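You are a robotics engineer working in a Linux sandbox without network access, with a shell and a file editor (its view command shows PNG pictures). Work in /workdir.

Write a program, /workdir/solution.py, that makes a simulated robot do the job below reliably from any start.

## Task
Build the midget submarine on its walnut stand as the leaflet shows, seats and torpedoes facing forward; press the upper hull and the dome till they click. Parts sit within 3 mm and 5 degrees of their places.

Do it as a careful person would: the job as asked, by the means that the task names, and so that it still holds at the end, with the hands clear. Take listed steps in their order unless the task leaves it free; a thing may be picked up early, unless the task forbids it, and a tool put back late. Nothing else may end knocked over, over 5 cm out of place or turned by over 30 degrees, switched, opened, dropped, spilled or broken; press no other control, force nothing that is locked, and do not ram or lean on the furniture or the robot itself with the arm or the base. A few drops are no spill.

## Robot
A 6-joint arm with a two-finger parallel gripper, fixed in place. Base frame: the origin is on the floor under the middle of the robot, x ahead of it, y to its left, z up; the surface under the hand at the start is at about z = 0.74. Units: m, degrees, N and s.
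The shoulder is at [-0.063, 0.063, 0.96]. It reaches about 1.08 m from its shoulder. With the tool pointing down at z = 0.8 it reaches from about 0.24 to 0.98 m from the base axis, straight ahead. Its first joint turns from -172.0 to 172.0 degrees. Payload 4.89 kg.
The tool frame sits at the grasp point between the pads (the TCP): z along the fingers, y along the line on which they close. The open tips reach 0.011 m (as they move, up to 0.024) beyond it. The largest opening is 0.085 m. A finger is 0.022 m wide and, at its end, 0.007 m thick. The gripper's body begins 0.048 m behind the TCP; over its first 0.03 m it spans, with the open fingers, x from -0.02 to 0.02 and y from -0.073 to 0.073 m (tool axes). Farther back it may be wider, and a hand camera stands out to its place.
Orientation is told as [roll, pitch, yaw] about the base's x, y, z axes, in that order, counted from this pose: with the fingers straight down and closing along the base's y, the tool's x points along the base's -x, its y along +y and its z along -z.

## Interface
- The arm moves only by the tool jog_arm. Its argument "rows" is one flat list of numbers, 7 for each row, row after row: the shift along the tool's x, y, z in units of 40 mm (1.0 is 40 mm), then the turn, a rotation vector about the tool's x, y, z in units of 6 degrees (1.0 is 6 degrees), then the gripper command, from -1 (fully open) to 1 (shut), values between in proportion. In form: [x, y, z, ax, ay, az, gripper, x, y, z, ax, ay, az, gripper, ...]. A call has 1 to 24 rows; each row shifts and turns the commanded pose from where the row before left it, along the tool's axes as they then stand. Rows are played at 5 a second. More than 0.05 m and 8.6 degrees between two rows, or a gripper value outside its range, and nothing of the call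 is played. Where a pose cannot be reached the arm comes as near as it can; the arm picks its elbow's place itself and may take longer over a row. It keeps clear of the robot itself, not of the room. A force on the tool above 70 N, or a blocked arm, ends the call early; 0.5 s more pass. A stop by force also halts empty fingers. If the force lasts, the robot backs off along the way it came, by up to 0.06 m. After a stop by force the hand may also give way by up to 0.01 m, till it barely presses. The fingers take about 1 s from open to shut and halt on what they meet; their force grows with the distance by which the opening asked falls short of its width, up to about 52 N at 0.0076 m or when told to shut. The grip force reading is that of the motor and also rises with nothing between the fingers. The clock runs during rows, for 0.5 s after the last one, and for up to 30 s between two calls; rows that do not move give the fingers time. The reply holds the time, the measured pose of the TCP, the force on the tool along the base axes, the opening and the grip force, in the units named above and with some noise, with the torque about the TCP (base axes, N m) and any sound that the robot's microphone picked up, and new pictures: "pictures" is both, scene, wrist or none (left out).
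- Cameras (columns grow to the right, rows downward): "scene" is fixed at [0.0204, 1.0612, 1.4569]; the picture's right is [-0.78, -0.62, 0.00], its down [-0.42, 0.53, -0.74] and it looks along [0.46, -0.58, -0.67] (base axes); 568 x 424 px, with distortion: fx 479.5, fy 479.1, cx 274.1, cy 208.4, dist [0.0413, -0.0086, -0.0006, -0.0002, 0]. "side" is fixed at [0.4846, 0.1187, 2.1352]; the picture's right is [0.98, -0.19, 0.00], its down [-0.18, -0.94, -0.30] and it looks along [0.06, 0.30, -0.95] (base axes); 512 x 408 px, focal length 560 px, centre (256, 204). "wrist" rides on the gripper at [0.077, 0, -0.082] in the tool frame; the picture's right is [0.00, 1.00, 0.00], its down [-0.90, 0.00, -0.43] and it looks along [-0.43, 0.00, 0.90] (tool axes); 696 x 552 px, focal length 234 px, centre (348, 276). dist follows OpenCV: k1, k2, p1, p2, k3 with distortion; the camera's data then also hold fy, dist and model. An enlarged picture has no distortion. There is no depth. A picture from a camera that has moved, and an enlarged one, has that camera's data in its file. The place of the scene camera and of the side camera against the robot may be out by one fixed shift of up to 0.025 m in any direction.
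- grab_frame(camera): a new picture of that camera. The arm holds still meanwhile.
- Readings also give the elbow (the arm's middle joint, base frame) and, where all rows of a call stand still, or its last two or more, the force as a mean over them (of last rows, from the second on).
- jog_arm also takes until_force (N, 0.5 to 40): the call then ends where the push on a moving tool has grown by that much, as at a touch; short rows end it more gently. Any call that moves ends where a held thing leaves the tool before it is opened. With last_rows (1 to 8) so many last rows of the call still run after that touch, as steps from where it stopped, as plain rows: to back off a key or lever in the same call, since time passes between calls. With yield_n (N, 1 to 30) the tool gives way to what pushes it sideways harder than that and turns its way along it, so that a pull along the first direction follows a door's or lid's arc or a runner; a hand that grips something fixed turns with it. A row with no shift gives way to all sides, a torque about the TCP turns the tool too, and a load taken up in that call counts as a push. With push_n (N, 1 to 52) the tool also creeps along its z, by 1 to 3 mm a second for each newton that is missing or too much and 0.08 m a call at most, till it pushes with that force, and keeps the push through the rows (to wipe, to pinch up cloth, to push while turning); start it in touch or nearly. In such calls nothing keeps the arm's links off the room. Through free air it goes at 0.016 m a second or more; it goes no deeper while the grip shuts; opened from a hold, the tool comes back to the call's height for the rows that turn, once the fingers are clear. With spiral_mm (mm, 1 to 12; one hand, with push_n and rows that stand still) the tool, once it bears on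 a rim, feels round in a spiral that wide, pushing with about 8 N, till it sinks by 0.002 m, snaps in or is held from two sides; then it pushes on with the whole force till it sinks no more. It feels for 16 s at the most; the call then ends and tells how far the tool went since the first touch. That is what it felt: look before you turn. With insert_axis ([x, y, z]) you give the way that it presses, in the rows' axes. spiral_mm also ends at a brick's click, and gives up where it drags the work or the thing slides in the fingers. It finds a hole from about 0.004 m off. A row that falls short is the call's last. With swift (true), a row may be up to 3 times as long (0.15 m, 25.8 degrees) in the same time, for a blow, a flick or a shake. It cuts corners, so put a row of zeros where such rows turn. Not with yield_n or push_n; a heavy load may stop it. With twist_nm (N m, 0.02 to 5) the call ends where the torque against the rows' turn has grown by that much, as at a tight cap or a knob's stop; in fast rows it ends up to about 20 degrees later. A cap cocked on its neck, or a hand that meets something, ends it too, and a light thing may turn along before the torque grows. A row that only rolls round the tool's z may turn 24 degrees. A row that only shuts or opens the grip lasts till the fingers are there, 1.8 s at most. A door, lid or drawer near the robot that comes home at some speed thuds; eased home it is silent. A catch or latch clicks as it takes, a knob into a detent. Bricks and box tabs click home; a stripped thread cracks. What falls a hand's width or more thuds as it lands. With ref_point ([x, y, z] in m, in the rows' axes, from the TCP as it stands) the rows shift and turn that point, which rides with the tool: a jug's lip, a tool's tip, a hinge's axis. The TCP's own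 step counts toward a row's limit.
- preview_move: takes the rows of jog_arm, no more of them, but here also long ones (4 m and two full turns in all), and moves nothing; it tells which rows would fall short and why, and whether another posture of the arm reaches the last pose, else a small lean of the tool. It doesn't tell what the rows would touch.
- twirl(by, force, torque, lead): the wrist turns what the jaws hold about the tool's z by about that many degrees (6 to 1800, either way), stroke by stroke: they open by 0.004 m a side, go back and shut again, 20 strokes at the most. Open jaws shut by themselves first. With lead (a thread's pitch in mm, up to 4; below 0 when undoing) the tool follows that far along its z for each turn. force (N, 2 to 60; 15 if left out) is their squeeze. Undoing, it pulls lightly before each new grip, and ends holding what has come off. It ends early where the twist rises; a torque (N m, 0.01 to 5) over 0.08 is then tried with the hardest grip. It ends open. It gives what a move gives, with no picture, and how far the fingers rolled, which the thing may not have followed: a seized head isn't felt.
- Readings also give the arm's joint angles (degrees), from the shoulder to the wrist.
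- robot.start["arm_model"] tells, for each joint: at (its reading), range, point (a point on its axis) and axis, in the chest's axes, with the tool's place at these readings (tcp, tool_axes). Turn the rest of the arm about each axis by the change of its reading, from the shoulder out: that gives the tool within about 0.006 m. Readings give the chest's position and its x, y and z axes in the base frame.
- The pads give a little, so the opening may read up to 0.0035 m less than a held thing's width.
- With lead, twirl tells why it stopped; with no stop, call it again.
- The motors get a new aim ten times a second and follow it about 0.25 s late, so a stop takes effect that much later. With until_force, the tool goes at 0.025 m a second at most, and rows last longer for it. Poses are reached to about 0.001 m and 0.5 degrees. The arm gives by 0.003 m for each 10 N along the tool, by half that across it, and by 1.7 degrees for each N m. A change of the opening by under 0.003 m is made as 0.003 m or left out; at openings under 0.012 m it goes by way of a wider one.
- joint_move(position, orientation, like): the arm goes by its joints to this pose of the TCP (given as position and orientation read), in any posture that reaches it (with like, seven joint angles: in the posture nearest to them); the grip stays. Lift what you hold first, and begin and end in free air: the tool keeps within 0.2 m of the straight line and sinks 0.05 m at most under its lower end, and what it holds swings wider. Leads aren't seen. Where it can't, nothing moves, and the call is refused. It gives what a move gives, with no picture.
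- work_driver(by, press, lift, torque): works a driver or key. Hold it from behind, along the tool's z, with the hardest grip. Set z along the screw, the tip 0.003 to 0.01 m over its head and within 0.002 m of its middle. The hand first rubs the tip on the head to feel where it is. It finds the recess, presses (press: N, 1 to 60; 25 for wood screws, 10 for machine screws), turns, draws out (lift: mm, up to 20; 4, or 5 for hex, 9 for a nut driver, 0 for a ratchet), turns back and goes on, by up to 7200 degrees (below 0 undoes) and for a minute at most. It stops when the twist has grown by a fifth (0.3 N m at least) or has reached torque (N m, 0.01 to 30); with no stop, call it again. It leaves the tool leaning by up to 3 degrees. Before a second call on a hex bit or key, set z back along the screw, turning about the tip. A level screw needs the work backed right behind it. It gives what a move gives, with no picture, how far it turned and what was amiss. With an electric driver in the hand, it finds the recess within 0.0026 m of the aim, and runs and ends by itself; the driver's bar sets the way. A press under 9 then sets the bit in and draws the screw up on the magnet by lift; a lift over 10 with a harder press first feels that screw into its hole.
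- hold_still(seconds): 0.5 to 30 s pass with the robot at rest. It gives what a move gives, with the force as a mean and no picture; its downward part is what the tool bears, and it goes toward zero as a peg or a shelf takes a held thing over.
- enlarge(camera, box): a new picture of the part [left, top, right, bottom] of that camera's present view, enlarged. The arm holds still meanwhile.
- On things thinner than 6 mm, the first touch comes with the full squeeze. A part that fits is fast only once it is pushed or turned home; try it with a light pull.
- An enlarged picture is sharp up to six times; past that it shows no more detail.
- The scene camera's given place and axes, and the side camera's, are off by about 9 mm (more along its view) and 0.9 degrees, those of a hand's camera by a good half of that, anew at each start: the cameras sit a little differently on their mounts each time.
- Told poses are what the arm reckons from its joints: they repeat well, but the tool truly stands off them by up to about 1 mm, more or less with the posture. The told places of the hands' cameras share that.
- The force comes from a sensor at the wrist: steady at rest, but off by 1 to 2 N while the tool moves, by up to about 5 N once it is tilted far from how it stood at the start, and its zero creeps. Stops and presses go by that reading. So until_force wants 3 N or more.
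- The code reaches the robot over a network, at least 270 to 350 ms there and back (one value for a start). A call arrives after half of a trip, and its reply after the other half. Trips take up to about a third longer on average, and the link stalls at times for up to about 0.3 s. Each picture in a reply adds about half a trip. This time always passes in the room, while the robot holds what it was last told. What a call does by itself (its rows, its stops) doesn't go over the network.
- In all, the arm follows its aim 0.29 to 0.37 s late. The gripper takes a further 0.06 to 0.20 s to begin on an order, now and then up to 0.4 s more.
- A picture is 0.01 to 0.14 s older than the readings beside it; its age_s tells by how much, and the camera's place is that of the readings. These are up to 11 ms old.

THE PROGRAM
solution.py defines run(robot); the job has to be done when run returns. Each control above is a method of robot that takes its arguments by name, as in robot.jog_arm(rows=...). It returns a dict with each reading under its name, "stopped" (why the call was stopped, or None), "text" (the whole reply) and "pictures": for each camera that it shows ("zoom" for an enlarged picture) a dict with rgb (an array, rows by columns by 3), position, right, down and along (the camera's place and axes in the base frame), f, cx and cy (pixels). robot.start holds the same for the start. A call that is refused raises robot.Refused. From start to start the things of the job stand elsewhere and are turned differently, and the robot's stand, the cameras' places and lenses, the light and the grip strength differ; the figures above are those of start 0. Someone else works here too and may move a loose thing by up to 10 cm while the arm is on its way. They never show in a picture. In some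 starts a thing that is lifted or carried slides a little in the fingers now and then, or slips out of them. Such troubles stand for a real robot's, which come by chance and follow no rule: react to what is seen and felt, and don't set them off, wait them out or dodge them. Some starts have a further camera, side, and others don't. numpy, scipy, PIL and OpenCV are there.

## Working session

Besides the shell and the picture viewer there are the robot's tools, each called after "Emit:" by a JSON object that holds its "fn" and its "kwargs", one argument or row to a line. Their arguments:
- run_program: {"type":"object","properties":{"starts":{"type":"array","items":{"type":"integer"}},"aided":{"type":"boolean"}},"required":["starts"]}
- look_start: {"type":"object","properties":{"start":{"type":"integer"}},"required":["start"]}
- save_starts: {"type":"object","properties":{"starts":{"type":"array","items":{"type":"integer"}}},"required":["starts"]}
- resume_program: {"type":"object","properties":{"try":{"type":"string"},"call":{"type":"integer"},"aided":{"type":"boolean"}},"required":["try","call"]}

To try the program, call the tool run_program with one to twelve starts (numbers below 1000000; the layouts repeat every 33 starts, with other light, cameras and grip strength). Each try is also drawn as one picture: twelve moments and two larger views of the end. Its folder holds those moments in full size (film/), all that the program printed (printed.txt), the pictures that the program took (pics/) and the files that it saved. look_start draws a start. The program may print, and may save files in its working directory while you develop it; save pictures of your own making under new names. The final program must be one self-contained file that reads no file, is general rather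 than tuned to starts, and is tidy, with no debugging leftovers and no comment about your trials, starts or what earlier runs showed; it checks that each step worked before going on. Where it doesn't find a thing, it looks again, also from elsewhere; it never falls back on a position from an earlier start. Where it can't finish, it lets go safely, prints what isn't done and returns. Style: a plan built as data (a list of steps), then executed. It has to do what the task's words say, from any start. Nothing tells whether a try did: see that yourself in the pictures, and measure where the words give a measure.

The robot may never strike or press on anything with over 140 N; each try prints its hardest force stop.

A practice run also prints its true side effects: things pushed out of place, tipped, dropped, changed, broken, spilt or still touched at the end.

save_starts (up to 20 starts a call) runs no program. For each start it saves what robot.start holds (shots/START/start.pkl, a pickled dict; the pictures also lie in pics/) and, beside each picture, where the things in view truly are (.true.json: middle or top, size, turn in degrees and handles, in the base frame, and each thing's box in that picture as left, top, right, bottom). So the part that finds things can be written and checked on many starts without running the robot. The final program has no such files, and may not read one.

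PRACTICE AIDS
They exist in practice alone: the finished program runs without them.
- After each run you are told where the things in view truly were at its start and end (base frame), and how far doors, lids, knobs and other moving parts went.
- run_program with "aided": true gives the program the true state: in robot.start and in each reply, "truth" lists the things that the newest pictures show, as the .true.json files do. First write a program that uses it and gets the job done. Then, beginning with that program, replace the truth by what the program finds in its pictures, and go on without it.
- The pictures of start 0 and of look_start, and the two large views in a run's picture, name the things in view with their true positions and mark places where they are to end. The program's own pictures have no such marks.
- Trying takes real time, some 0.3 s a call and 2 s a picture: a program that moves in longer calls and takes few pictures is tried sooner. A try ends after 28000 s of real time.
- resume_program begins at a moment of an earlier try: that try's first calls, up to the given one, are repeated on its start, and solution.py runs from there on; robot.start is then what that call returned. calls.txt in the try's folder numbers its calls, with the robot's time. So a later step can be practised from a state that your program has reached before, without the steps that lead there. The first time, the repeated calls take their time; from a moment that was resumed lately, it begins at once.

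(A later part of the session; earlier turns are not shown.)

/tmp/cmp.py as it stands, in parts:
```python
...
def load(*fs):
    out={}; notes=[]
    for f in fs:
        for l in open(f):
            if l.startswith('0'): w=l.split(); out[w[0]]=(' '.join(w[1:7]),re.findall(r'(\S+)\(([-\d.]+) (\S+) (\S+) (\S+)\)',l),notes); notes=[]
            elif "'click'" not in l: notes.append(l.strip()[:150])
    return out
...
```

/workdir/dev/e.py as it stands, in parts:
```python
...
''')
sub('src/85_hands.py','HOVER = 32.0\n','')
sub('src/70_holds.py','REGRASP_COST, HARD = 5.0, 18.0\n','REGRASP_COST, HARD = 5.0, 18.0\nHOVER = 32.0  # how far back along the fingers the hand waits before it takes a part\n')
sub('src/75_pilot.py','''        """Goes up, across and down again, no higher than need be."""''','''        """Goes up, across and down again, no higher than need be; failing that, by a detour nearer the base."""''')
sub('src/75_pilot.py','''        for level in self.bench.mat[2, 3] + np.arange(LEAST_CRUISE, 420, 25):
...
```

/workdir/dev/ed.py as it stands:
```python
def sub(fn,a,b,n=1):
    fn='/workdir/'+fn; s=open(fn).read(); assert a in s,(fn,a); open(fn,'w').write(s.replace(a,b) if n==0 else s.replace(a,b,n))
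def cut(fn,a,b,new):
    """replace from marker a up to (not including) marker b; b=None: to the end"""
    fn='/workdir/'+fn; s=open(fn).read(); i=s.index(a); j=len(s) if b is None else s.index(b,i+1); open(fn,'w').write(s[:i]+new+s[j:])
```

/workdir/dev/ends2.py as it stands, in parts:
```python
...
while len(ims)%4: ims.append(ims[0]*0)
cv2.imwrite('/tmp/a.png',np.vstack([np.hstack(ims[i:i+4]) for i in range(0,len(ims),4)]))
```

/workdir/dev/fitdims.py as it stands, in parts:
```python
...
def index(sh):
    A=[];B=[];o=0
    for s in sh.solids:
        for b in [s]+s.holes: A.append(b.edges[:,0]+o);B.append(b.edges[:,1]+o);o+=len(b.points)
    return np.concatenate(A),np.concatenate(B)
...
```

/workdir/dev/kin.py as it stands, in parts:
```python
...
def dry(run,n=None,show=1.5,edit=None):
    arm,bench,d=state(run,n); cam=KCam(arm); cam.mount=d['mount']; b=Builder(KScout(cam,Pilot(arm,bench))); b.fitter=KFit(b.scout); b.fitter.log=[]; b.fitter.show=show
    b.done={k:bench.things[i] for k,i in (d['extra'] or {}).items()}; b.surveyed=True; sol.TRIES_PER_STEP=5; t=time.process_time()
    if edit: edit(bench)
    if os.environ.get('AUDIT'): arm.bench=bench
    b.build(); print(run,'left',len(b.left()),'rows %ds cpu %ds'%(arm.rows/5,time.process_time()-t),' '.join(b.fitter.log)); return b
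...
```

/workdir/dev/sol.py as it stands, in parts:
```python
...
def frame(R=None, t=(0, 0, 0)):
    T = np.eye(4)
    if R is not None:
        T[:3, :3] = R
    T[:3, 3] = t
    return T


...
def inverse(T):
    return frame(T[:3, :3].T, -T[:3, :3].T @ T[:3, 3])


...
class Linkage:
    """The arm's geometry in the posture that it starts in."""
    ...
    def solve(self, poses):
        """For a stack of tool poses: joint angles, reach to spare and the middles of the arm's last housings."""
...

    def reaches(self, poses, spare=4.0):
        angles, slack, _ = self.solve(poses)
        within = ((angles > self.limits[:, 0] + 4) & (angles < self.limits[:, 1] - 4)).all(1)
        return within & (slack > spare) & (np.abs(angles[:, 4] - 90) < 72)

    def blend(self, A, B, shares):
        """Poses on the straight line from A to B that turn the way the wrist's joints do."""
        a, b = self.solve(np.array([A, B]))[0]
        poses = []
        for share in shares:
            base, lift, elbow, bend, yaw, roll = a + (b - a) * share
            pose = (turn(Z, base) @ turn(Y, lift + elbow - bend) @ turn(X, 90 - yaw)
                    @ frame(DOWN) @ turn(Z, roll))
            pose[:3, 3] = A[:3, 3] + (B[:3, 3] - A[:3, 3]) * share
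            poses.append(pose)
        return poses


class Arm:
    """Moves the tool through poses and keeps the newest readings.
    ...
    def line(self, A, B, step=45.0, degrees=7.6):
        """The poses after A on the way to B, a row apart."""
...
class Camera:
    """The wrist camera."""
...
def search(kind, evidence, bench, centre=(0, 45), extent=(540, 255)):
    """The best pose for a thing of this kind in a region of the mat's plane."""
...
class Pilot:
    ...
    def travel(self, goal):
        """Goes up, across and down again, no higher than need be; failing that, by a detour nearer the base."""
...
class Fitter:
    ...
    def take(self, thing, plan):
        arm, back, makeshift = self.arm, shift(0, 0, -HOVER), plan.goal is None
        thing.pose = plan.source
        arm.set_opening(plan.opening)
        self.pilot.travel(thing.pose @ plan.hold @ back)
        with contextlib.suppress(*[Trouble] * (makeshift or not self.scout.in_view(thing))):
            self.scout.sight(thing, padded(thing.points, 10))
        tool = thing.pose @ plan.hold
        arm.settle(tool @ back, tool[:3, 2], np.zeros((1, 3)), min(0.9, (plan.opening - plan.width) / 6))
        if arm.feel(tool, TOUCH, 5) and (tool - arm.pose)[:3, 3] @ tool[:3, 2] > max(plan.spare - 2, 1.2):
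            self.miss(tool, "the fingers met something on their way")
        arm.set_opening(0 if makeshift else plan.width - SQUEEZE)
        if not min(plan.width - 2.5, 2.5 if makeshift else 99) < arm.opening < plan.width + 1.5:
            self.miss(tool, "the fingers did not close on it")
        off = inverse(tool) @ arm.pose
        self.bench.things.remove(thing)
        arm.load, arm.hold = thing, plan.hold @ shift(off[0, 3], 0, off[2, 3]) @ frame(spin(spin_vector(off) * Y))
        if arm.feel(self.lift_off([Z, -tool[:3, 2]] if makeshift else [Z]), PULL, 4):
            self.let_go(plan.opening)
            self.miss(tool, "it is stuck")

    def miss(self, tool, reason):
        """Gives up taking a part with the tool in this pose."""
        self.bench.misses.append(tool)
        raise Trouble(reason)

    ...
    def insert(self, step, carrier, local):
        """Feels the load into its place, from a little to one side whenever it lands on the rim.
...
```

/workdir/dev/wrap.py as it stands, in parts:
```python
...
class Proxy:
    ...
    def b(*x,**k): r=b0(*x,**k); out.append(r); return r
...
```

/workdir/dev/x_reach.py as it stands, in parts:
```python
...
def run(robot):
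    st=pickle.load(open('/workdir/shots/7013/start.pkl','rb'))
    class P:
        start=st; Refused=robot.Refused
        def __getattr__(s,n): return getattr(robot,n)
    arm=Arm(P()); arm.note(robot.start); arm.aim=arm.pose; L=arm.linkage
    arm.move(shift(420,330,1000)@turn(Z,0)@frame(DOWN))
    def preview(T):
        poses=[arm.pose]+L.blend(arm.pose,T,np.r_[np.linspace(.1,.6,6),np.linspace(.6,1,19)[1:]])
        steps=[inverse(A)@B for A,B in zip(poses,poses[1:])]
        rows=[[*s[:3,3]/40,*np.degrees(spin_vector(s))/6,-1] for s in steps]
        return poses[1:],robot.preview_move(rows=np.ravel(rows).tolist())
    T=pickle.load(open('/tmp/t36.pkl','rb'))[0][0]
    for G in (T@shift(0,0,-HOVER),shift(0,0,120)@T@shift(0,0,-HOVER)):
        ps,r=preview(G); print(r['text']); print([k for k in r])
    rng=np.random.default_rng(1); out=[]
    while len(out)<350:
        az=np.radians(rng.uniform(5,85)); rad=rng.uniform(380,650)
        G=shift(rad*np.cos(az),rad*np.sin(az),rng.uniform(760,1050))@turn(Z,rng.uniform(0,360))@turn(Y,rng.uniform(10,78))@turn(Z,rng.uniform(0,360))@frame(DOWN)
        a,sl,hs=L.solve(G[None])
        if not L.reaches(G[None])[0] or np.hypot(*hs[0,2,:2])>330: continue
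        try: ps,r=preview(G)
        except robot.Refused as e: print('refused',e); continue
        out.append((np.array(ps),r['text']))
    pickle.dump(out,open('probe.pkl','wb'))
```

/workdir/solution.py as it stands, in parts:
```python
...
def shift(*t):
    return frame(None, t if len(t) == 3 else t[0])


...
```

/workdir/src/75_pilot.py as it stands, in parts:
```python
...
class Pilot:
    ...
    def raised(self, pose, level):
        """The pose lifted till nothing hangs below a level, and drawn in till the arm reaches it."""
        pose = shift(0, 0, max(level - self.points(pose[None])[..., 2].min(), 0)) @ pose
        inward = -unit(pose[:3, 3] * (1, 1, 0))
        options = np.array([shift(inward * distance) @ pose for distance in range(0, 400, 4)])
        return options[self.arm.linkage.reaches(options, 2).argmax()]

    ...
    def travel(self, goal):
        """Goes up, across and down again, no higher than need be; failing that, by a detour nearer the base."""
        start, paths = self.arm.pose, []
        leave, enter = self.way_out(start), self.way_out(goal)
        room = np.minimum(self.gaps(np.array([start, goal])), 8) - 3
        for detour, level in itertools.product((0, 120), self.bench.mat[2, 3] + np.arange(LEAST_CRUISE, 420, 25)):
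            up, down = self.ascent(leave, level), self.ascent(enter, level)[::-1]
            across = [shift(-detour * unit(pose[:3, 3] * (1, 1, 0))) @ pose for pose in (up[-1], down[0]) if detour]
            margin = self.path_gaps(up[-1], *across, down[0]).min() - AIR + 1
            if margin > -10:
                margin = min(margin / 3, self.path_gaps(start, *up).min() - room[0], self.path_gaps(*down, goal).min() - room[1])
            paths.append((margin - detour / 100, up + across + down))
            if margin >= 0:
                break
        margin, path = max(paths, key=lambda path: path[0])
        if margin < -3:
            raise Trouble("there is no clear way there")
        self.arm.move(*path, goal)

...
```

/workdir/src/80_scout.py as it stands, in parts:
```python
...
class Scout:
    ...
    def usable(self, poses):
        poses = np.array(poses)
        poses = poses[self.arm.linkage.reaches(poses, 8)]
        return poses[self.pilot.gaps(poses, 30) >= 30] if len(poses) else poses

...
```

Emit:
{"fn": "resume_program", "kwargs": {
  "try": "047_start7013",
  "call": 1
}}

```text
start 7013: the program ran to its end; ended at 140 s after 353 calls; force stops 0; side effects: none; picture: runs/049_start7013/film.png
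truly, at the start (base frame, m): lower hull middle [0.235, 0.494, 0.77], turned -45.0 degrees; blue electric motor middle [0.215, 0.774, 0.752], turned 161.0 degrees; green diesel engine middle [0.358, 0.834, 0.753], turned -74.0 degrees; cream bulkhead middle [0.376, 0.723, 0.766], turned -45.0 degrees; crew seat middle [0.337, 0.731, 0.764], turned 104.0 degrees; red battery bank middle [0.329, 0.66, 0.762], turned 148.0 degrees; cream bulkhead middle [0.327, 0.772, 0.766], turned -45.0 degrees; crew seat middle [0.347, 0.579, 0.764], turned -129.0 degrees; red battery bank middle [0.26, 0.624, 0.762], turned 102.0 degrees; conning tower middle [0.601, 0.215, 0.769], turned -45.0 degrees; silver periscope middle [0.709, 0.284, 0.785], turned -45.0 degrees; black air mast middle [0.8, 0.245, 0.762], turned 176.0 degrees; bow casing middle [0.456, 0.144, 0.749], turned -35.0 degrees; tail fin middle [0.607, 0.383, 0.767], turned -147.0 degrees; ring propeller middle [0.673, 0.303, 0.764], turned -153.0 degrees; red-nosed torpedo middle [0.478, 0.621, 0.765], turned -45.0 degrees
truly, at the end (base frame, m): lower hull middle [0.235, 0.494, 0.77], turned -45.0 degrees; blue electric motor middle [0.215, 0.774, 0.752], turned 161.0 degrees; green diesel engine middle [0.358, 0.834, 0.753], turned -74.0 degrees; cream bulkhead middle [0.376, 0.723, 0.766], turned -45.0 degrees; crew seat middle [0.337, 0.731, 0.764], turned 104.0 degrees; red battery bank middle [0.329, 0.66, 0.762], turned 148.0 degrees; cream bulkhead middle [0.327, 0.772, 0.766], turned -45.0 degrees; crew seat middle [0.347, 0.579, 0.764], turned -129.0 degrees; red battery bank middle [0.26, 0.624, 0.762], turned 102.0 degrees; conning tower middle [0.601, 0.215, 0.769], turned -45.0 degrees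; silver periscope middle [0.709, 0.284, 0.785], turned -45.0 degrees; black air mast middle [0.8, 0.245, 0.762], turned 176.0 degrees; bow casing middle [0.456, 0.144, 0.749], turned -35.0 degrees; tail fin middle [0.607, 0.383, 0.767], turned -147.0 degrees; ring propeller middle [0.673, 0.303, 0.764], turned -153.0 degrees; red-nosed torpedo middle [0.478, 0.621, 0.765], turned -45.0 degrees
would fall short: row 23, 24 (row 23: the arm would meet the robot's body; short by 0.006 m and 3.0 degrees; no clear posture reaches the last pose from here; it does with the tool turned by [4.0, 7.0, 13.0] degrees about the base axes)
['stopped', 'text', 'would fall short', 'pictures']
every row is in reach
['stopped', 'text', 'every row is in reach', 'pictures']
```

```bash
cd /workdir; cp dev/solution_v045.py solution.py; ls runs | tail -3
```

```text
047_start7022
047_start7026
049_start7013
```

```bash
cd /workdir/dev; cat > t37.py <<'E'
from wrap import *
import re,collections
st=pickle.load(open('/workdir/shots/7013/start.pkl','rb')); L=Linkage(st)
out=pickle.load(open(sys.argv[1],'rb')); ok=[];bad=[];why=collections.Counter()
for ps,t in out:
    m=re.search(r'\(row (\d+): ([^;]*);',t)
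    k=int(m[1])-1 if m else len(ps)
    if not m and 'every row' not in t: print(t)
    ok+=list(ps[:k])
    if m: why[m[2]]+=1; bad.append((ps[k],m[2],ps[k-1]))
print(why,len(ok))
ok=np.array(ok); ok=ok[L.reaches(ok,0)]
B=np.array([b[0] for b in bad]); W=[b[1] for b in bad]; keep=L.reaches(B,0)
a,_,h=L.solve(B)
for i in np.argsort(np.hypot(*h[:,2,:2].T)):
    if keep[i]: print(W[i][-14:],a[i].round(),'hub',h[i,0].round(),'knee',h[i,1].round(),'heel',h[i,2].round(),'r %.0f'%np.hypot(*h[i,2,:2]))
pickle.dump((ok,B[keep],[w for w,k in zip(W,keep) if k]),open('/tmp/t37.pkl','wb'))
E
python t37.py ../runs/049_start7013/probe.pkl | cut -c1-170; python -c "
import pickle
for n in (0,1,2,7013,7011,5020,5016,5024):
    st=pickle.load(open(f'/workdir/shots/{n}/start.pkl','rb')); print(n,st['chest position'],st['arm_model']['point'][:2],st['position'])"
```

```text
Counter({"the arm would meet the robot's body": 31}) 8108
e robot's body [  -8.  -59.  159.   81.   27. -162.] hub [ 192.  117. 1076.] knee [  99.  130. 1108.] heel [  81.    4. 1108.] r 81
e robot's body [ -38.  -58.  160.   93.   26. -128.] hub [ 238.   32. 1091.] knee [ 159.   93. 1105.] heel [  82.   -8. 1105.] r 82
e robot's body [-23. -54. 159. 116.  49.  16.] hub [ 235.   72. 1123.] knee [ 144.  110. 1105.] heel [  95.   -7. 1105.] r 95
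e robot's body [ 65.  30. 160. 230. 112. -83.] hub [  33.  257. 1006.] knee [  1. 188. 942.] heel [116. 133. 942.] r 177
e robot's body [ 59.  48. 159. 258. 129.  -4.] hub [ 48. 243. 974.] knee [ 17. 190. 895.] heel [126. 125. 895.] r 178
e robot's body [-44. -25. 150.  73.  40. -71.] hub [ 299.  -46. 1043.] knee [ 255.   -3. 1122.] heel [ 166.  -94. 1122.] r 191
e robot's body [ 38.  12. 160. 209.  50.  87.] hub [ 154.  244. 1051.] knee [ 92. 195. 989.] heel [171.  95. 989.] r 196
e robot's body [  7.  34. 160. 210.  43.  33.] hub [284. 161. 958.] knee [189. 150. 930.] heel [204.  23. 930.] r 205
e robot's body [-27.  22. 160. 208.  51. -97.] hub [ 334.   11. 1005.] knee [254.  52. 961.] heel [196. -62. 961.] r 205
e robot's body [ 51.  54. 152. 241. 138.  39.] hub [116. 282. 914.] knee [ 65. 219. 857.] heel [164. 139. 857.] r 215
e robot's body [ 35. -23. 144. 137.  77. 103.] hub [ 202.  262. 1176.] knee [ 123.  207. 1149.] heel [ 196.  103. 1149.] r 221
e robot's body [ 76. -14. 143. 158. 125. -18.] hub [   2.  314. 1175.] knee [ -20.  229. 1127.] heel [ 104.  198. 1127.] r 223
e robot's body [ 51. -17. 145. 159. 109. -12.] hub [ 125.  294. 1175.] knee [  71.  227. 1124.] heel [ 170.  147. 1124.] r 225
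e robot's body [ 37. -24. 141. 135.  73. -66.] hub [ 195.  271. 1198.] knee [ 119.  213. 1168.] heel [ 196.  112. 1168.] r 226
e robot's body [ 51. -17. 144. 142.  88.  91.] hub [ 138.  306. 1158.] knee [  77.  232. 1131.] heel [ 175.  151. 1131.] r 231
e robot's body [ 36. -21. 139. 133.  73.  30.] hub [ 212.  279. 1199.] knee [ 134.  221. 1172.] heel [ 210.  119. 1172.] r 241
e robot's body [ 50. -17. 139. 149.  86.  92.] hub [ 147.  313. 1201.] knee [  90.  244. 1156.] heel [ 187.  163. 1156.] r 248
e robot's body [ 37. -21. 135. 129.  86. -94.] hub [ 218.  289. 1223.] knee [ 141.  230. 1197.] heel [ 218.  129. 1197.] r 254
e robot's body [ 57. -17. 134. 140. 108. -53.] hub [ 116.  337. 1228.] knee [  67.  260. 1189.] heel [ 174.  191. 1189.] r 259
e robot's body [ 48. -18. 135. 140.  97.  29.] hub [ 166.  322. 1224.] knee [ 105.  253. 1186.] heel [ 200.  168. 1186.] r 262
e robot's body [ 59. -16. 134. 138. 112.  23.] hub [ 110.  344. 1218.] knee [  62.  263. 1184.] heel [ 171.  198. 1184.] r 262
e robot's body [  37.  -21.  132.  115.   69. -120.] hub [ 230.  296. 1220.] knee [ 150.  236. 1214.] heel [ 227.  134. 1214.] r 264
e robot's body [ 39. -20. 130. 125.  91.  47.] hub [ 221.  305. 1249.] knee [ 146.  244. 1223.] heel [ 227.  146. 1223.] r 269
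e robot's body [ 50. -17. 132. 124. 104.  58.] hub [ 170.  335. 1215.] knee [ 106.  260. 1200.] heel [ 203.  178. 1200.] r 270
e robot's body [ 39. -20. 130. 117.  85. -70.] hub [ 223.  308. 1242.] knee [ 147.  245. 1228.] heel [ 228.  147. 1228.] r 271
e robot's body [ 41. -20. 128. 117.  75. -35.] hub [ 216.  315. 1252.] knee [ 142.  250. 1236.] heel [ 226.  154. 1236.] r 273
e robot's body [ 40. -20. 128. 120. 112. -58.] hub [ 223.  311. 1255.] knee [ 148.  248. 1236.] heel [ 230.  151. 1236.] r 275
e robot's body [ 43. -19. 126. 117.  88. -87.] hub [ 212.  327. 1263.] knee [ 141.  260. 1245.] heel [ 228.  167. 1245.] r 283
e robot's body [ 48. -17. 125. 117.  93. -23.] hub [ 191.  346. 1262.] knee [ 125.  273. 1247.] heel [ 220.  187. 1247.] r 289
e robot's body [ 79.  16. 140. 164. 148.  40.] hub [   1.  396. 1023.] knee [ -18.  298. 1009.] heel [ 107.  274. 1009.] r 294
0 [0.0, 0.0001, 0.9599] [[0.06, 0.0, 0.0], [-0.0626, 0.0633, 0.0]] [0.2182, 0.5984, 1.0685]
1 [-0.0002, -0.0001, 0.96] [[0.06, 0.0, 0.0], [-0.0593, 0.0693, 0.0]] [0.1577, 0.4361, 1.006]
2 [-0.0, 0.0001, 0.96] [[0.06, 0.0, 0.0], [-0.0325, 0.1024, 0.0]] [0.4022, 0.489, 1.0742]
7013 [0.0001, -0.0001, 0.9601] [[0.06, 0.0, 0.0], [-0.0008, 0.1239, 0.0]] [0.4581, 0.3456, 1.0682]
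7011 [-0.0, 0.0001, 0.96] [[0.06, 0.0, 0.0], [-0.0601, 0.068, 0.0]] [0.1957, 0.5112, 1.0792]
5020 [-0.0001, -0.0, 0.9601] [[0.06, 0.0, 0.0], [-0.0746, 0.0304, 0.0]] [0.0665, 0.6369, 1.0441]
5016 [-0.0002, -0.0, 0.96] [[0.06, 0.0, 0.0], [0.0493, 0.1376, 0.0]] [0.5333, 0.1712, 1.049]
5024 [-0.0001, -0.0, 0.9601] [[0.06, 0.0, 0.0], [-0.072, 0.0403, 0.0]] [0.0694, 0.4886, 1.0771]
```

```bash
cd /workdir; python - <<'E'
s=open('dev/x_reach.py').read()
i=s.index("    T=pickle.load"); j=s.index("    rng=")
s=s[:i]+s[j:]
s=s.replace("len(out)<350","len(out)<900").replace("default_rng(1)","default_rng(2)")
s=s.replace("az=np.radians(rng.uniform(5,85)); rad=rng.uniform(380,650)","az=np.radians(rng.uniform(0,100)); rad=rng.uniform(350,620 if len(out)<600 else 950)")
s=s.replace("rng.uniform(760,1050)","rng.uniform(750,900)")
s=s.replace("np.hypot(*hs[0,2,:2])>330: continue","(np.hypot(*hs[0,2,:2])>260 if len(out)<600 else abs(a[0,4]-90)<45): continue")
s=s.replace("shift(420,330,1000)","shift(450,400,900)")
open('dev/x_reach.py','w').write(s)
E
cp dev/x_reach.py solution.py
```

```text
(no output)
```

Emit:
{"fn": "resume_program", "kwargs": {
  "try": "047_start7013",
  "call": 1
}}

```text
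start 7013: the program ran to its end; ended at 348 s after 901 calls; force stops 0; side effects: none; picture: runs/050_start7013/film.png
truly, at the start (base frame, m): lower hull middle [0.235, 0.494, 0.77], turned -45.0 degrees; blue electric motor middle [0.215, 0.774, 0.752], turned 161.0 degrees; green diesel engine middle [0.358, 0.834, 0.753], turned -74.0 degrees; cream bulkhead middle [0.376, 0.723, 0.766], turned -45.0 degrees; crew seat middle [0.337, 0.731, 0.764], turned 104.0 degrees; red battery bank middle [0.329, 0.66, 0.762], turned 148.0 degrees; cream bulkhead middle [0.327, 0.772, 0.766], turned -45.0 degrees; crew seat middle [0.347, 0.579, 0.764], turned -129.0 degrees; red battery bank middle [0.26, 0.624, 0.762], turned 102.0 degrees; conning tower middle [0.601, 0.215, 0.769], turned -45.0 degrees; silver periscope middle [0.709, 0.284, 0.785], turned -45.0 degrees; black air mast middle [0.8, 0.245, 0.762], turned 176.0 degrees; bow casing middle [0.456, 0.144, 0.749], turned -35.0 degrees; tail fin middle [0.607, 0.383, 0.767], turned -147.0 degrees; ring propeller middle [0.673, 0.303, 0.764], turned -153.0 degrees; red-nosed torpedo middle [0.478, 0.621, 0.765], turned -45.0 degrees
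truly, at the end (base frame, m): lower hull middle [0.235, 0.494, 0.77], turned -45.0 degrees; blue electric motor middle [0.215, 0.774, 0.752], turned 161.0 degrees; green diesel engine middle [0.358, 0.834, 0.753], turned -74.0 degrees; cream bulkhead middle [0.376, 0.723, 0.766], turned -45.0 degrees; crew seat middle [0.337, 0.731, 0.764], turned 104.0 degrees; red battery bank middle [0.329, 0.66, 0.762], turned 148.0 degrees; cream bulkhead middle [0.327, 0.772, 0.766], turned -45.0 degrees; crew seat middle [0.347, 0.579, 0.764], turned -129.0 degrees; red battery bank middle [0.26, 0.624, 0.762], turned 102.0 degrees; conning tower middle [0.601, 0.215, 0.769], turned -45.0 degrees; silver periscope middle [0.709, 0.284, 0.785], turned -45.0 degrees; black air mast middle [0.8, 0.245, 0.762], turned 176.0 degrees; bow casing middle [0.456, 0.144, 0.749], turned -35.0 degrees; tail fin middle [0.607, 0.383, 0.767], turned -147.0 degrees; ring propeller middle [0.673, 0.303, 0.764], turned -153.0 degrees; red-nosed torpedo middle [0.478, 0.621, 0.765], turned -45.0 degrees
```

```bash
cd /workdir; cp dev/solution_v045.py solution.py; P=$(ls -d runs/*_start7013 | tail -1); echo $P; cd dev; python t37.py ../$P/probe.pkl > /tmp/o1; head -1 /tmp/o1; wc -l /tmp/o1; tail -45 /tmp/o1 | cut -c15-170
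```

```text
runs/050_start7013
Counter({"the arm would meet the robot's body": 94}) 21265
94 /tmp/o1
 [ 26.  58. 152. 243.  27. -80.] hub [223. 228. 901.] knee [147. 191. 847.] heel [202.  77. 847.] r 216
 [ 57.  52. 151. 248.  50. 101.] hub [ 88. 286. 929.] knee [ 49. 226. 859.] heel [155. 156. 859.] r 220
 [ 81.  42. 150. 207. 151.  76.] hub [-26. 318. 920.] knee [-41. 223. 894.] heel [ 85. 203. 894.] r 220
 [ -5.  56. 153. 259. 101. -28.] hub [296. 115. 932.] knee [232. 120. 856.] heel [221.  -7. 856.] r 221
 [ 61.  54. 149. 253. 147.  32.] hub [ 66. 287. 924.] knee [ 34. 231. 848.] heel [146. 169. 848.] r 223
 [ -5.  55. 153. 256. 102. -35.] hub [301. 115. 932.] knee [235. 120. 858.] heel [224.  -7. 858.] r 225
 [  36.   56.  151.  246.  133. -114.] hub [188. 258. 912.] knee [125. 213. 848.] heel [200. 109. 848.] r 228
 [ 12.  63. 149. 240.  23.  45.] hub [284. 186. 869.] knee [198. 167. 822.] heel [225.  43. 822.] r 229
 [ 28.  43. 154. 238. 157.  -8.] hub [217. 237. 964.] knee [151. 201. 897.] heel [211.  89. 897.] r 229
 [  35.   57.  150.  227.   33. -142.] hub [208. 268. 876.] knee [131. 214. 841.] heel [204. 110. 841.] r 232
 [ 71.  67. 141. 241. 159. -87.] hub [ 30. 321. 837.] knee [  3. 242. 781.] heel [123. 200. 781.] r 235
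 [  45.   54.  149.  239.   27. -119.] hub [158. 287. 909.] knee [101. 230. 850.] heel [191. 140. 850.] r 237
 [  69.   35.  150.  203.  151. -108.] hub [ 44. 333. 949.] knee [ 10. 244. 918.] heel [129. 199. 918.] r 237
 [ 40.  53. 149. 238.  39. -51.] hub [182. 279. 908.] knee [120. 227. 850.] heel [203. 130. 850.] r 240
 [ 62.  59. 144. 259. 102.  82.] hub [ 68. 297. 903.] knee [ 41. 247. 820.] heel [153. 187. 820.] r 242
 [ 46.  53. 148. 252. 115.  38.] hub [146. 280. 927.] knee [102. 235. 849.] heel [193. 146. 849.] r 242
 [102.  47. 142. 212. 161.  17.] hub [-143.  305.  904.] knee [-124.  215.  864.] heel [  1. 242. 864.] r 242
 [ 27.  61. 147. 236. 152. -66.] hub [246. 245. 867.] knee [167. 205. 821.] heel [225.  92. 821.] r 243
 [ 35.  56. 148. 247.  51.  -0.] hub [200. 262. 909.] knee [141. 220. 840.] heel [214. 116. 840.] r 243
 [ 48.  53. 147. 249.  46. -29.] hub [141. 291. 923.] knee [ 96. 241. 848.] heel [191. 156. 848.] r 247
 [ 38.  16. 151. 170. 148.  70.] hub [217. 293. 993.] knee [138. 232. 987.] heel [217. 132. 987.] r 254
 [  65.   16.  148.  161.  147. -121.] hub [ 78. 350. 989.] knee [ 35. 260. 994.] heel [150. 205. 994.] r 254
 [ 34.  61. 144. 261. 149. 131.] hub [202. 256. 896.] knee [156. 226. 813.] heel [227. 120. 813.] r 257
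 [ 51.  56. 144. 248. 149. 138.] hub [134. 305. 907.] knee [ 92. 254. 832.] heel [192. 174. 832.] r 259
 [ 82.  19. 145. 163. 152. -92.] hub [-24. 362. 984.] knee [-38. 263. 985.] heel [ 88. 245. 985.] r 261
 [ 24.  21. 150. 180. 148.  64.] hub [290. 251. 986.] knee [200. 210. 970.] heel [253.  94. 970.] r 270
 [ 61.  20. 142. 159. 151. -96.] hub [118. 385. 983.] knee [ 70. 298. 988.] heel [182. 236. 988.] r 298
 [  23.   24.  134.  176.  148. -106.] hub [ 388.  287. 1013.] knee [301. 250. 983.] heel [351. 133. 983.] r 375
 [ 26.  21. 129. 119. 152. -98.] hub [392. 307. 968.] knee [ 315.  270. 1019.] heel [ 370.  155. 1019.] r 401
 [  26.   31.  127.  179.  148. -116.] hub [415. 318. 998.] knee [330. 278. 962.] heel [385. 163. 962.] r 418
 [ 35.  41. 123. 181. 151.  37.] hub [381. 383. 930.] knee [302. 329. 902.] heel [374. 224. 902.] r 436
 [  23.   25.  119.  123.  148. -114.] hub [474. 318. 995.] knee [ 388.  282. 1030.] heel [ 437.  164. 1030.] r 467
 [  13.   28.  118.  150.  146. -112.] hub [ 537.  248. 1022.] knee [ 439.  225. 1013.] heel [ 468.  101. 1013.] r 479
 [ 100.   40.  101.   93.  148. -136.] hub [-178.  552.  910.] knee [-166.  486.  985.] heel [-41. 509. 985.] r 511
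 [  22.   38.  109.  143.  146. -120.] hub [540. 342. 958.] knee [448. 304. 965.] heel [497. 187. 965.] r 530
 [108.  64.  91. 197. 150.  61.] hub [-258.  550.  858.] knee [-235.  480.  791.] heel [-114.  519.  791.] r 531
 [  69.   58.   99.  192.  150. -135.] hub [153. 603. 881.] knee [123. 527. 824.] heel [241. 480. 824.] r 538
 [ 61.  48.  96. 101. 162. 106.] hub [249. 606. 863.] knee [213. 542. 931.] heel [324. 480. 931.] r 579
 [ 20.  49.  94. 146. 148.  77.] hub [628. 354. 924.] knee [534. 319. 920.] heel [578. 200. 920.] r 612
 [  45.   48.   80.  119.  148. -117.] hub [472. 608. 984.] knee [ 402.  538. 1001.] heel [ 493.  448. 1001.] r 666
 [107.  62.  59.  86. 155. -92.] hub [-295.  723.  905.] knee [-271.  644.  962.] heel [-149.  680.  962.] r 696
 [  60.   61.   63.  152.  146. -133.] hub [338. 744. 988.] knee [293. 668. 941.] heel [403. 604. 941.] r 726
 [  87.   77.   36.  120.  148. -112.] hub [-27. 880. 912.] knee [-32. 781. 899.] heel [ 95. 774. 899.] r 780
 [ 53.  76.  37. 112. 147.  69.] hub [482. 774. 902.] knee [422. 695. 905.] heel [523. 617. 905.] r 809
 [  47.   71.   29.   41.  153. -125.] hub [528. 708. 942.] knee [ 493.  671. 1028.] heel [ 587.  585. 1028.] r 829
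```

```bash
cd /workdir/dev; cat > t38.py <<'E'
from wrap import *
import re
st=pickle.load(open('/workdir/shots/7013/start.pkl','rb')); L=Linkage(st); ok=[];bad=[]
for f in ('049','050'):
  for ps,t in pickle.load(open(f'/workdir/runs/{f}_start7013/probe.pkl','rb')):
    m=re.search(r'\(row (\d+): ([^;]*);',t); k=int(m[1])-1 if m else len(ps)
    ok+=list(ps[:k]); bad+=[ps[k]] if m else []
ok,bad=np.array(ok),np.array(bad); pickle.dump((ok,bad),open('selfhit.pkl','wb'))
(A,_,H),(B,_,K)=L.solve(ok),L.solve(bad)
rA,rB=np.hypot(*H[:,2,:2].T),np.hypot(*K[:,2,:2].T)
def plot(xa,ya,xb,yb,xr,yr,name):
    im=np.full((450,650,3),255,'u1'); P=lambda x,y:(int(30+600*(x-xr[0])/(xr[1]-xr[0])),int(420-400*(y-yr[0])/(yr[1]-yr[0])))
    for x in np.linspace(*xr,7): cv2.line(im,P(x,yr[0]),P(x,yr[1]),(220,)*3); cv2.putText(im,'%d'%x,(P(x,yr[0])[0]-12,440),0,.45,(0,0,0))
    for y in np.linspace(*yr,7): cv2.line(im,P(xr[0],y),P(xr[1],y),(220,)*3); cv2.putText(im,'%d'%y,(0,P(xr[0],y)[1]),0,.4,(0,0,0))
    for x,y in zip(xa,ya): cv2.circle(im,P(x,y),1,(0,160,0),-1)
    for x,y in zip(xb,yb): cv2.circle(im,P(x,y),3,(0,0,255),-1)
    cv2.putText(im,name,(200,15),0,.5,(0,0,0)); return im
w=B[:,4]<143; a=A[:,4]<143; far,farB=rA>260,rB>260
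ims=[plot(rA[a],H[a,2,2],rB[w],K[w,2,2],(60,360),(720,1320),'heel r, z (w2<143)'),plot(A[a,1],A[a,2],B[w,1],B[w,2],(-60,90),(105,165),'lift, elbow (w2<143)'),
     plot(A[far,5],A[far,4],B[farB,5],B[farB,4],(-180,180),(132,162),'roll, w2 (r>260)'),plot(A[far,3],A[far,4],B[farB,3],B[farB,4],(0,270),(132,162),'w1, w2')]
cv2.imwrite('/tmp/a.png',np.vstack([np.hstack(ims[:2]),np.hstack(ims[2:])]))
E
python t38.py
```

```text
(no output)
```

View /tmp/a.png

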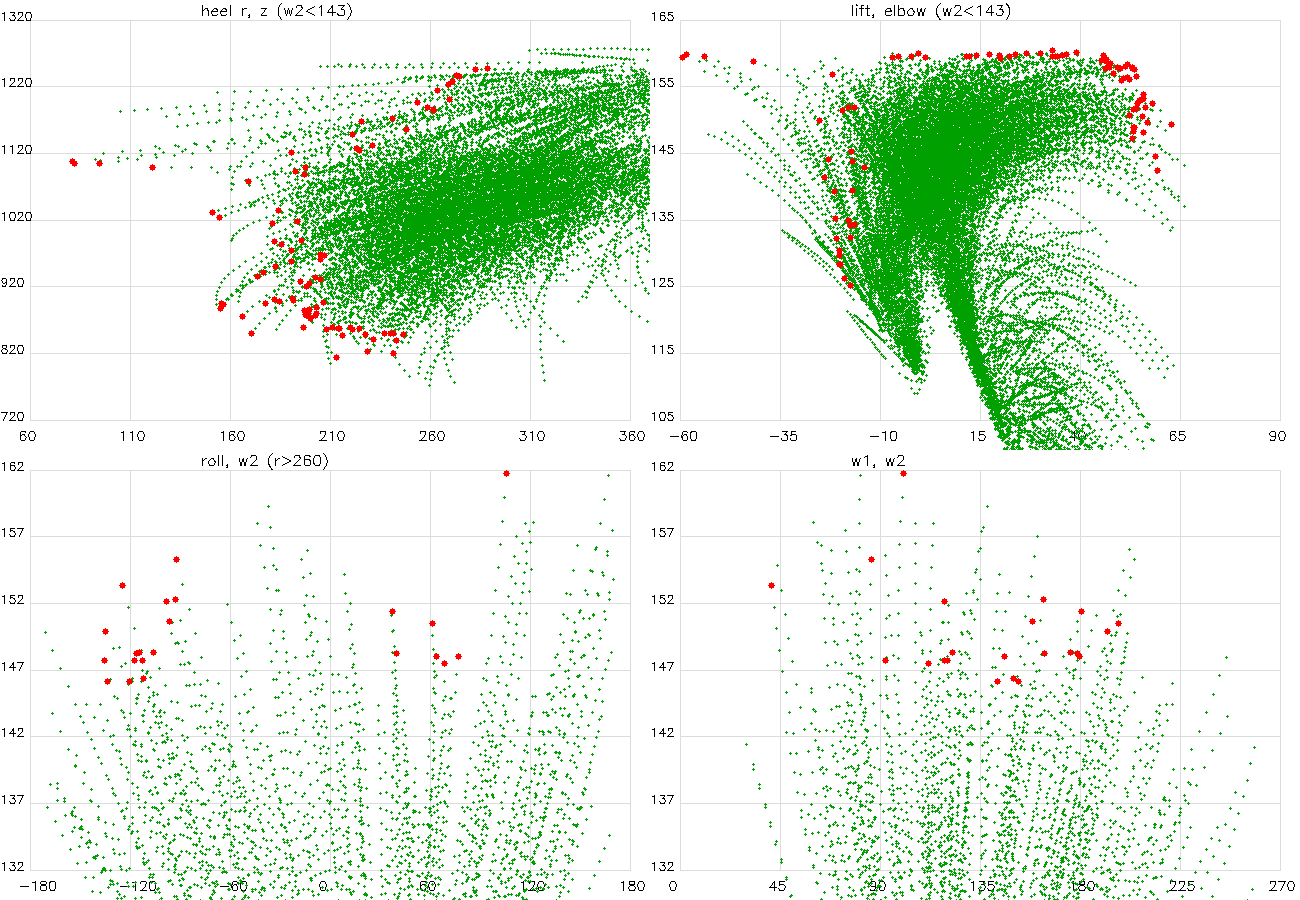

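```bash
cd /workdir; cp dev/sol.py /tmp/sol_old.py; python - <<'E'
import sys; sys.path.insert(0,'dev')
from ed import *
cut('src/30_arm.py','    def reaches(self','    def blend(','''    def reaches(self, poses, spare=4.0):
        """Whether the arm reaches each pose and keeps clear of the robot itself there."""
        angles, slack, housings = self.solve(poses)
        _, lift, elbow, _, yaw, roll = angles.T
        heel = housings[:, 2]
        within = ((angles > self.limits[:, 0] + 4) & (angles < self.limits[:, 1] - 4)).all(1)
        folded = (lift < -12) | (elbow > 157)
        at_pedestal = (np.hypot(heel[:, 0], heel[:, 1]) < 265) & (heel[:, 2] < self.shoulder[2] - 50)
        at_forearm = (yaw > 144) & (np.abs(np.sin(np.radians(roll))) > 0.45)
        return within & (slack > spare) & (np.abs(yaw - 90) < 72) & ~(folded | at_pedestal | at_forearm)

''')
sub('src/85_hands.py','''        self.pilot.travel(thing.pose @ plan.hold @ back)
''','''        try:
            self.pilot.travel(thing.pose @ plan.hold @ back)
        except Trouble as trouble:
            self.miss(thing.pose @ plan.hold, str(trouble))
''')
E
./build.sh; cd dev; python - <<'E'
from wrap import *
st=pickle.load(open('/workdir/shots/7013/start.pkl','rb')); L=Linkage(st); ok,bad=pickle.load(open('selfhit.pkl','rb'))
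print('ok kept %.2f'%L.reaches(ok,0).mean(),'bad still allowed',L.reaches(bad,0).sum(),'of',len(bad)); print(L.solve(bad[L.reaches(bad,0)])[0])
E
OMP_NUM_THREADS=1 python t36.py | tail -4; cat bycall.py
```

```text
ok kept 0.89 bad still allowed 0 of 125
[]
0 False 14.6 tcp [423.82 329.14 776.01] z [-0.01 -0.   -1.  ] angles [ 26.33  18.73 123.98 142.31  90.05  56.09] hub r 539 z 1050 knee r 441 z 1051 heel r 428
1 False 14.8 tcp [423.82 329.14 776.01] z [-0.01 -0.   -1.  ] angles [  26.33   18.73  123.98  142.31   90.05 -123.91] hub r 539 z 1050 knee r 441 z 1051 heel r 428
3 False 15.4 tcp [423.82 329.14 776.01] z [-0.01 -0.   -1.  ] angles [  26.33   18.73  123.98  142.31   90.05 -123.91] hub r 539 z 1050 knee r 441 z 1051 heel r 428
8 False 18.0 tcp [423.3  320.19 773.16] z [ 0.24  0.43 -0.87] angles [ 12.37  20.73 146.14 187.64  68.37 136.19] hub r 410 z 1011 knee r 322 z 976 heel r 298
"""pictures by call number: bycall.py rundir scale cols call..."""
import sys,glob,cv2,numpy as np
d,s,c=sys.argv[1],float(sys.argv[2]),int(sys.argv[3])
calls=[l.split() for l in open(f'/workdir/runs/{d}/calls.txt')]
num=lambda f:int(f.split('/')[-1].split('_')[0])
fs=sorted(glob.glob(f'/workdir/runs/{d}/pics/*_zoom.png'),key=num); en=[int(cl[0]) for cl in calls if cl[3]=='enlarge']; m=dict(zip(en[::-1],fs[::-1]))
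ims=[]
for k in map(int,sys.argv[4:]):
    im=cv2.resize(cv2.imread(m[k]),(int(696*s),int(552*s)),interpolation=cv2.INTER_AREA); cv2.putText(im,str(k),(4,16),0,.5,(255,0,255),2); ims.append(im)
while len(ims)%c: ims.append(ims[0]*0)
cv2.imwrite('/tmp/a.png',np.vstack([np.hstack(ims[i:i+c]) for i in range(0,len(ims),c)]))
```

```bash
cd /workdir/dev; cat > t39.py <<'E'
"""tool poses of all pictures of real runs against the self-collision limits"""
from wrap import *
import glob,json
st=pickle.load(open('/workdir/shots/7013/start.pkl','rb')); L=Linkage(st)
class R: start=st
arm=Arm(R); mount=inverse(arm.pose)@Camera(arm).lens.pose
for d in sorted(glob.glob('/workdir/runs/04[347]_*')+glob.glob('/workdir/runs/03[39]_*')):
    T=[];N=[]
    for f in sorted(glob.glob(d+'/pics/*_zoom.json'),key=lambda f:int(f.split('/')[-1].split('_')[0])):
        j=json.load(open(f)); P=frame(np.array([j['right'],j['down'],j['along']]).T,1000*np.array(j['position'])); T.append(P@inverse(mount)); N.append(int(f.split('/')[-1].split('_')[0]))
    if not T: continue
    T=np.array(T); a,sl,h=L.solve(T); bad=~L.reaches(T,-9); r=np.hypot(*h[:,2,:2].T)
    print(d[-13:],len(T),'bad',bad.sum(),'min lift %.0f max elbow %.0f max w2 %.0f min r %.0f'%(a[:,1].min(),a[:,2].max(),a[:,4].max(),r.min()),[(N[i],*a[i,[0,1,2,4,5]].round().astype(int).tolist()) for i in np.flatnonzero(bad)[:4]])
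E
python t39.py | cut -c1-220
```

```text
033_start5000 754 bad 0 min lift -3 max elbow 145 max w2 137 min r 278 []
033_start5001 320 bad 2 min lift 2 max elbow 131 max w2 150 min r 377 [(398, 49, 44, 87, 150, -82), (399, 49, 44, 87, 150, -82)]
033_start5002 209 bad 0 min lift 14 max elbow 135 max w2 127 min r 370 []
033_start5003 207 bad 0 min lift 3 max elbow 133 max w2 123 min r 370 []
033_start5004 201 bad 0 min lift 9 max elbow 128 max w2 128 min r 408 []
033_start5005 250 bad 2 min lift 9 max elbow 134 max w2 150 min r 360 [(320, 49, 44, 88, 150, -82), (321, 49, 44, 88, 150, -82)]
033_start5006 246 bad 0 min lift 9 max elbow 133 max w2 126 min r 380 []
033_start5007 338 bad 0 min lift -4 max elbow 150 max w2 119 min r 267 []
039_start5008 232 bad 0 min lift 9 max elbow 140 max w2 126 min r 332 []
039_start5009 240 bad 2 min lift 10 max elbow 121 max w2 148 min r 429 [(362, 56, 51, 69, 148, -68), (363, 56, 51, 69, 148, -68)]
039_start5010 204 bad 0 min lift 5 max elbow 129 max w2 119 min r 378 []
039_start5011 203 bad 0 min lift 17 max elbow 131 max w2 119 min r 399 []
039_start5012 195 bad 0 min lift 4 max elbow 125 max w2 144 min r 385 []
039_start5013 1113 bad 0 min lift 15 max elbow 124 max w2 135 min r 427 []
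039_start5014 201 bad 2 min lift 7 max elbow 125 max w2 149 min r 404 [(318, 53, 45, 83, 149, -74), (319, 53, 45, 83, 149, -74)]
039_start5015 604 bad 2 min lift 16 max elbow 114 max w2 147 min r 476 [(748, 51, 47, 80, 147, -116), (749, 51, 47, 80, 147, -116)]
043_start5016 215 bad 0 min lift 16 max elbow 113 max w2 131 min r 455 []
043_start5018 280 bad 0 min lift 8 max elbow 122 max w2 119 min r 408 []
043_start5021 240 bad 1 min lift 10 max elbow 121 max w2 120 min r 429 [(273, 31, 46, 60, 92, 171)]
043_start5024 236 bad 0 min lift -7 max elbow 138 max w2 133 min r 304 []
043_start5025 195 bad 0 min lift 16 max elbow 113 max w2 119 min r 470 []
043_start5027 213 bad 2 min lift 7 max elbow 133 max w2 148 min r 378 [(321, 58, 53, 66, 148, -65), (322, 58, 53, 66, 148, -65)]
043_start5030 280 bad 0 min lift 9 max elbow 123 max w2 127 min r 426 []
043_start5048 201 bad 2 min lift 20 max elbow 109 max w2 145 min r 504 [(643, 64, 71, 35, 145, -55), (644, 64, 71, 35, 145, -55)]
044_start5017 225 bad 0 min lift 9 max elbow 120 max w2 127 min r 432 []
044_start5019 211 bad 0 min lift 19 max elbow 111 max w2 122 min r 494 []
044_start5020 661 bad 0 min lift 9 max elbow 129 max w2 120 min r 410 []
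044_start5022 211 bad 0 min lift 10 max elbow 126 max w2 127 min r 421 []
044_start5023 206 bad 1 min lift -4 max elbow 135 max w2 129 min r 324 [(260, 31, 33, 82, 92, 171)]
044_start5026 255 bad 0 min lift 12 max elbow 124 max w2 137 min r 421 []
044_start5028 239 bad 0 min lift 17 max elbow 113 max w2 130 min r 471 []
044_start5029 364 bad 0 min lift 4 max elbow 138 max w2 119 min r 348 []
047_start7000 201 bad 0 min lift 8 max elbow 121 max w2 120 min r 421 []
047_start7011 261 bad 0 min lift 17 max elbow 110 max w2 124 min r 498 []
047_start7012 244 bad 1 min lift 1 max elbow 144 max w2 120 min r 296 [(699, 31, 28, 80, 92, 171)]
047_start7013 534 bad 2 min lift -1 max elbow 144 max w2 146 min r 302 [(182, 62, 43, 83, 146, -60), (183, 62, 43, 83, 146, -60)]
047_start7015 243 bad 0 min lift 10 max elbow 131 max w2 132 min r 393 []
047_start7018 238 bad 2 min lift 7 max elbow 124 max w2 150 min r 406 [(346, 49, 44, 87, 150, -83), (347, 49, 44, 87, 150, -83)]
047_start7022 235 bad 0 min lift 9 max elbow 120 max w2 124 min r 430 []
047_start7026 252 bad 0 min lift 14 max elbow 119 max w2 128 min r 463 []
```

```bash
cd /workdir; python - <<'E'
import sys; sys.path.insert(0,'dev')
from ed import *
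cut('src/30_arm.py','    def reaches(self','    def blend(','''    def reaches(self, poses, spare=4.0, sideways=72):
        """Whether the arm reaches each pose, clear of the robot itself and with the hand tilted so far at most."""
        angles, slack, housings = self.solve(poses)
        _, lift, elbow, _, yaw, _ = angles.T
        heel = housings[:, 2]
        within = ((angles > self.limits[:, 0] + 4) & (angles < self.limits[:, 1] - 4)).all(1)
        folded = (lift < -13) | (elbow > 157)
        at_pedestal = (np.hypot(heel[:, 0], heel[:, 1]) < 265) & (heel[:, 2] < self.shoulder[2] - 50)
        return within & (slack > spare) & (np.abs(yaw - 90) < sideways) & ~(folded | at_pedestal)

''')
sub('src/80_scout.py','''        poses = np.array(poses)
        poses = poses[self.arm.linkage.reaches(poses, 8)]
''','''        """The poses that the open hand can take; tilted far to the side, it would meet the forearm."""
        poses = np.array(poses)
        poses = poses[self.arm.linkage.reaches(poses, 8, 54)]
''')
sub('src/75_pilot.py','''and drawn in till the arm reaches it."""''','''and drawn in or out till the arm reaches it."""''')
sub('src/75_pilot.py','''for distance in range(0, 400, 4)])''','''for distance in sorted(range(-120, 400, 4), key=abs)])''')
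sub('src/75_pilot.py','''failing that, by a detour nearer the base."""''','''failing that, by a detour further in or out."""''')
sub('src/75_pilot.py','''itertools.product((0, 120), ''','''itertools.product((0, 120, -120), ''')
sub('src/75_pilot.py','''margin - detour / 100''','''margin - abs(detour) / 100''')
E
./build.sh; cd dev; cat > t40.py <<'E'
"""whole dry run, brief"""
from kin import *
for r in sys.argv[1:]:
    try: dry(r,show=2.5)
    except Exception as e: print(r,'EXC',repr(e))
    sys.stdout.flush()
E
R=$(cat /tmp/lays | sed 's/026_start9 //'); nohup env OMP_NUM_THREADS=1 python t40.py $(echo $R | cut -d' ' -f1-14) > /tmp/d1 2>&1 &
sleep 1; cd /workdir; for r in 7011 7012 7013 7015 7026; do echo $r; awk '{printf "%s%s ", $1,substr($4,1,1)}' runs/047_start$r/calls.txt | python -c "
import sys,re
c=sys.stdin.read().split(); s=''.join(x[-1] for x in c)
print('sweeps at',[m.start()+1 for m in re.finditer(r'(?:j+ee){8,}',s)])"; done
```

```text
7011
sweeps at [1, 726]
7012
sweeps at [1, 124]
7013
sweeps at [1, 454, 565, 629, 689, 753, 813, 873, 937, 997, 1062, 1122]
7015
sweeps at [1, 139]
7026
sweeps at [1, 427]
```

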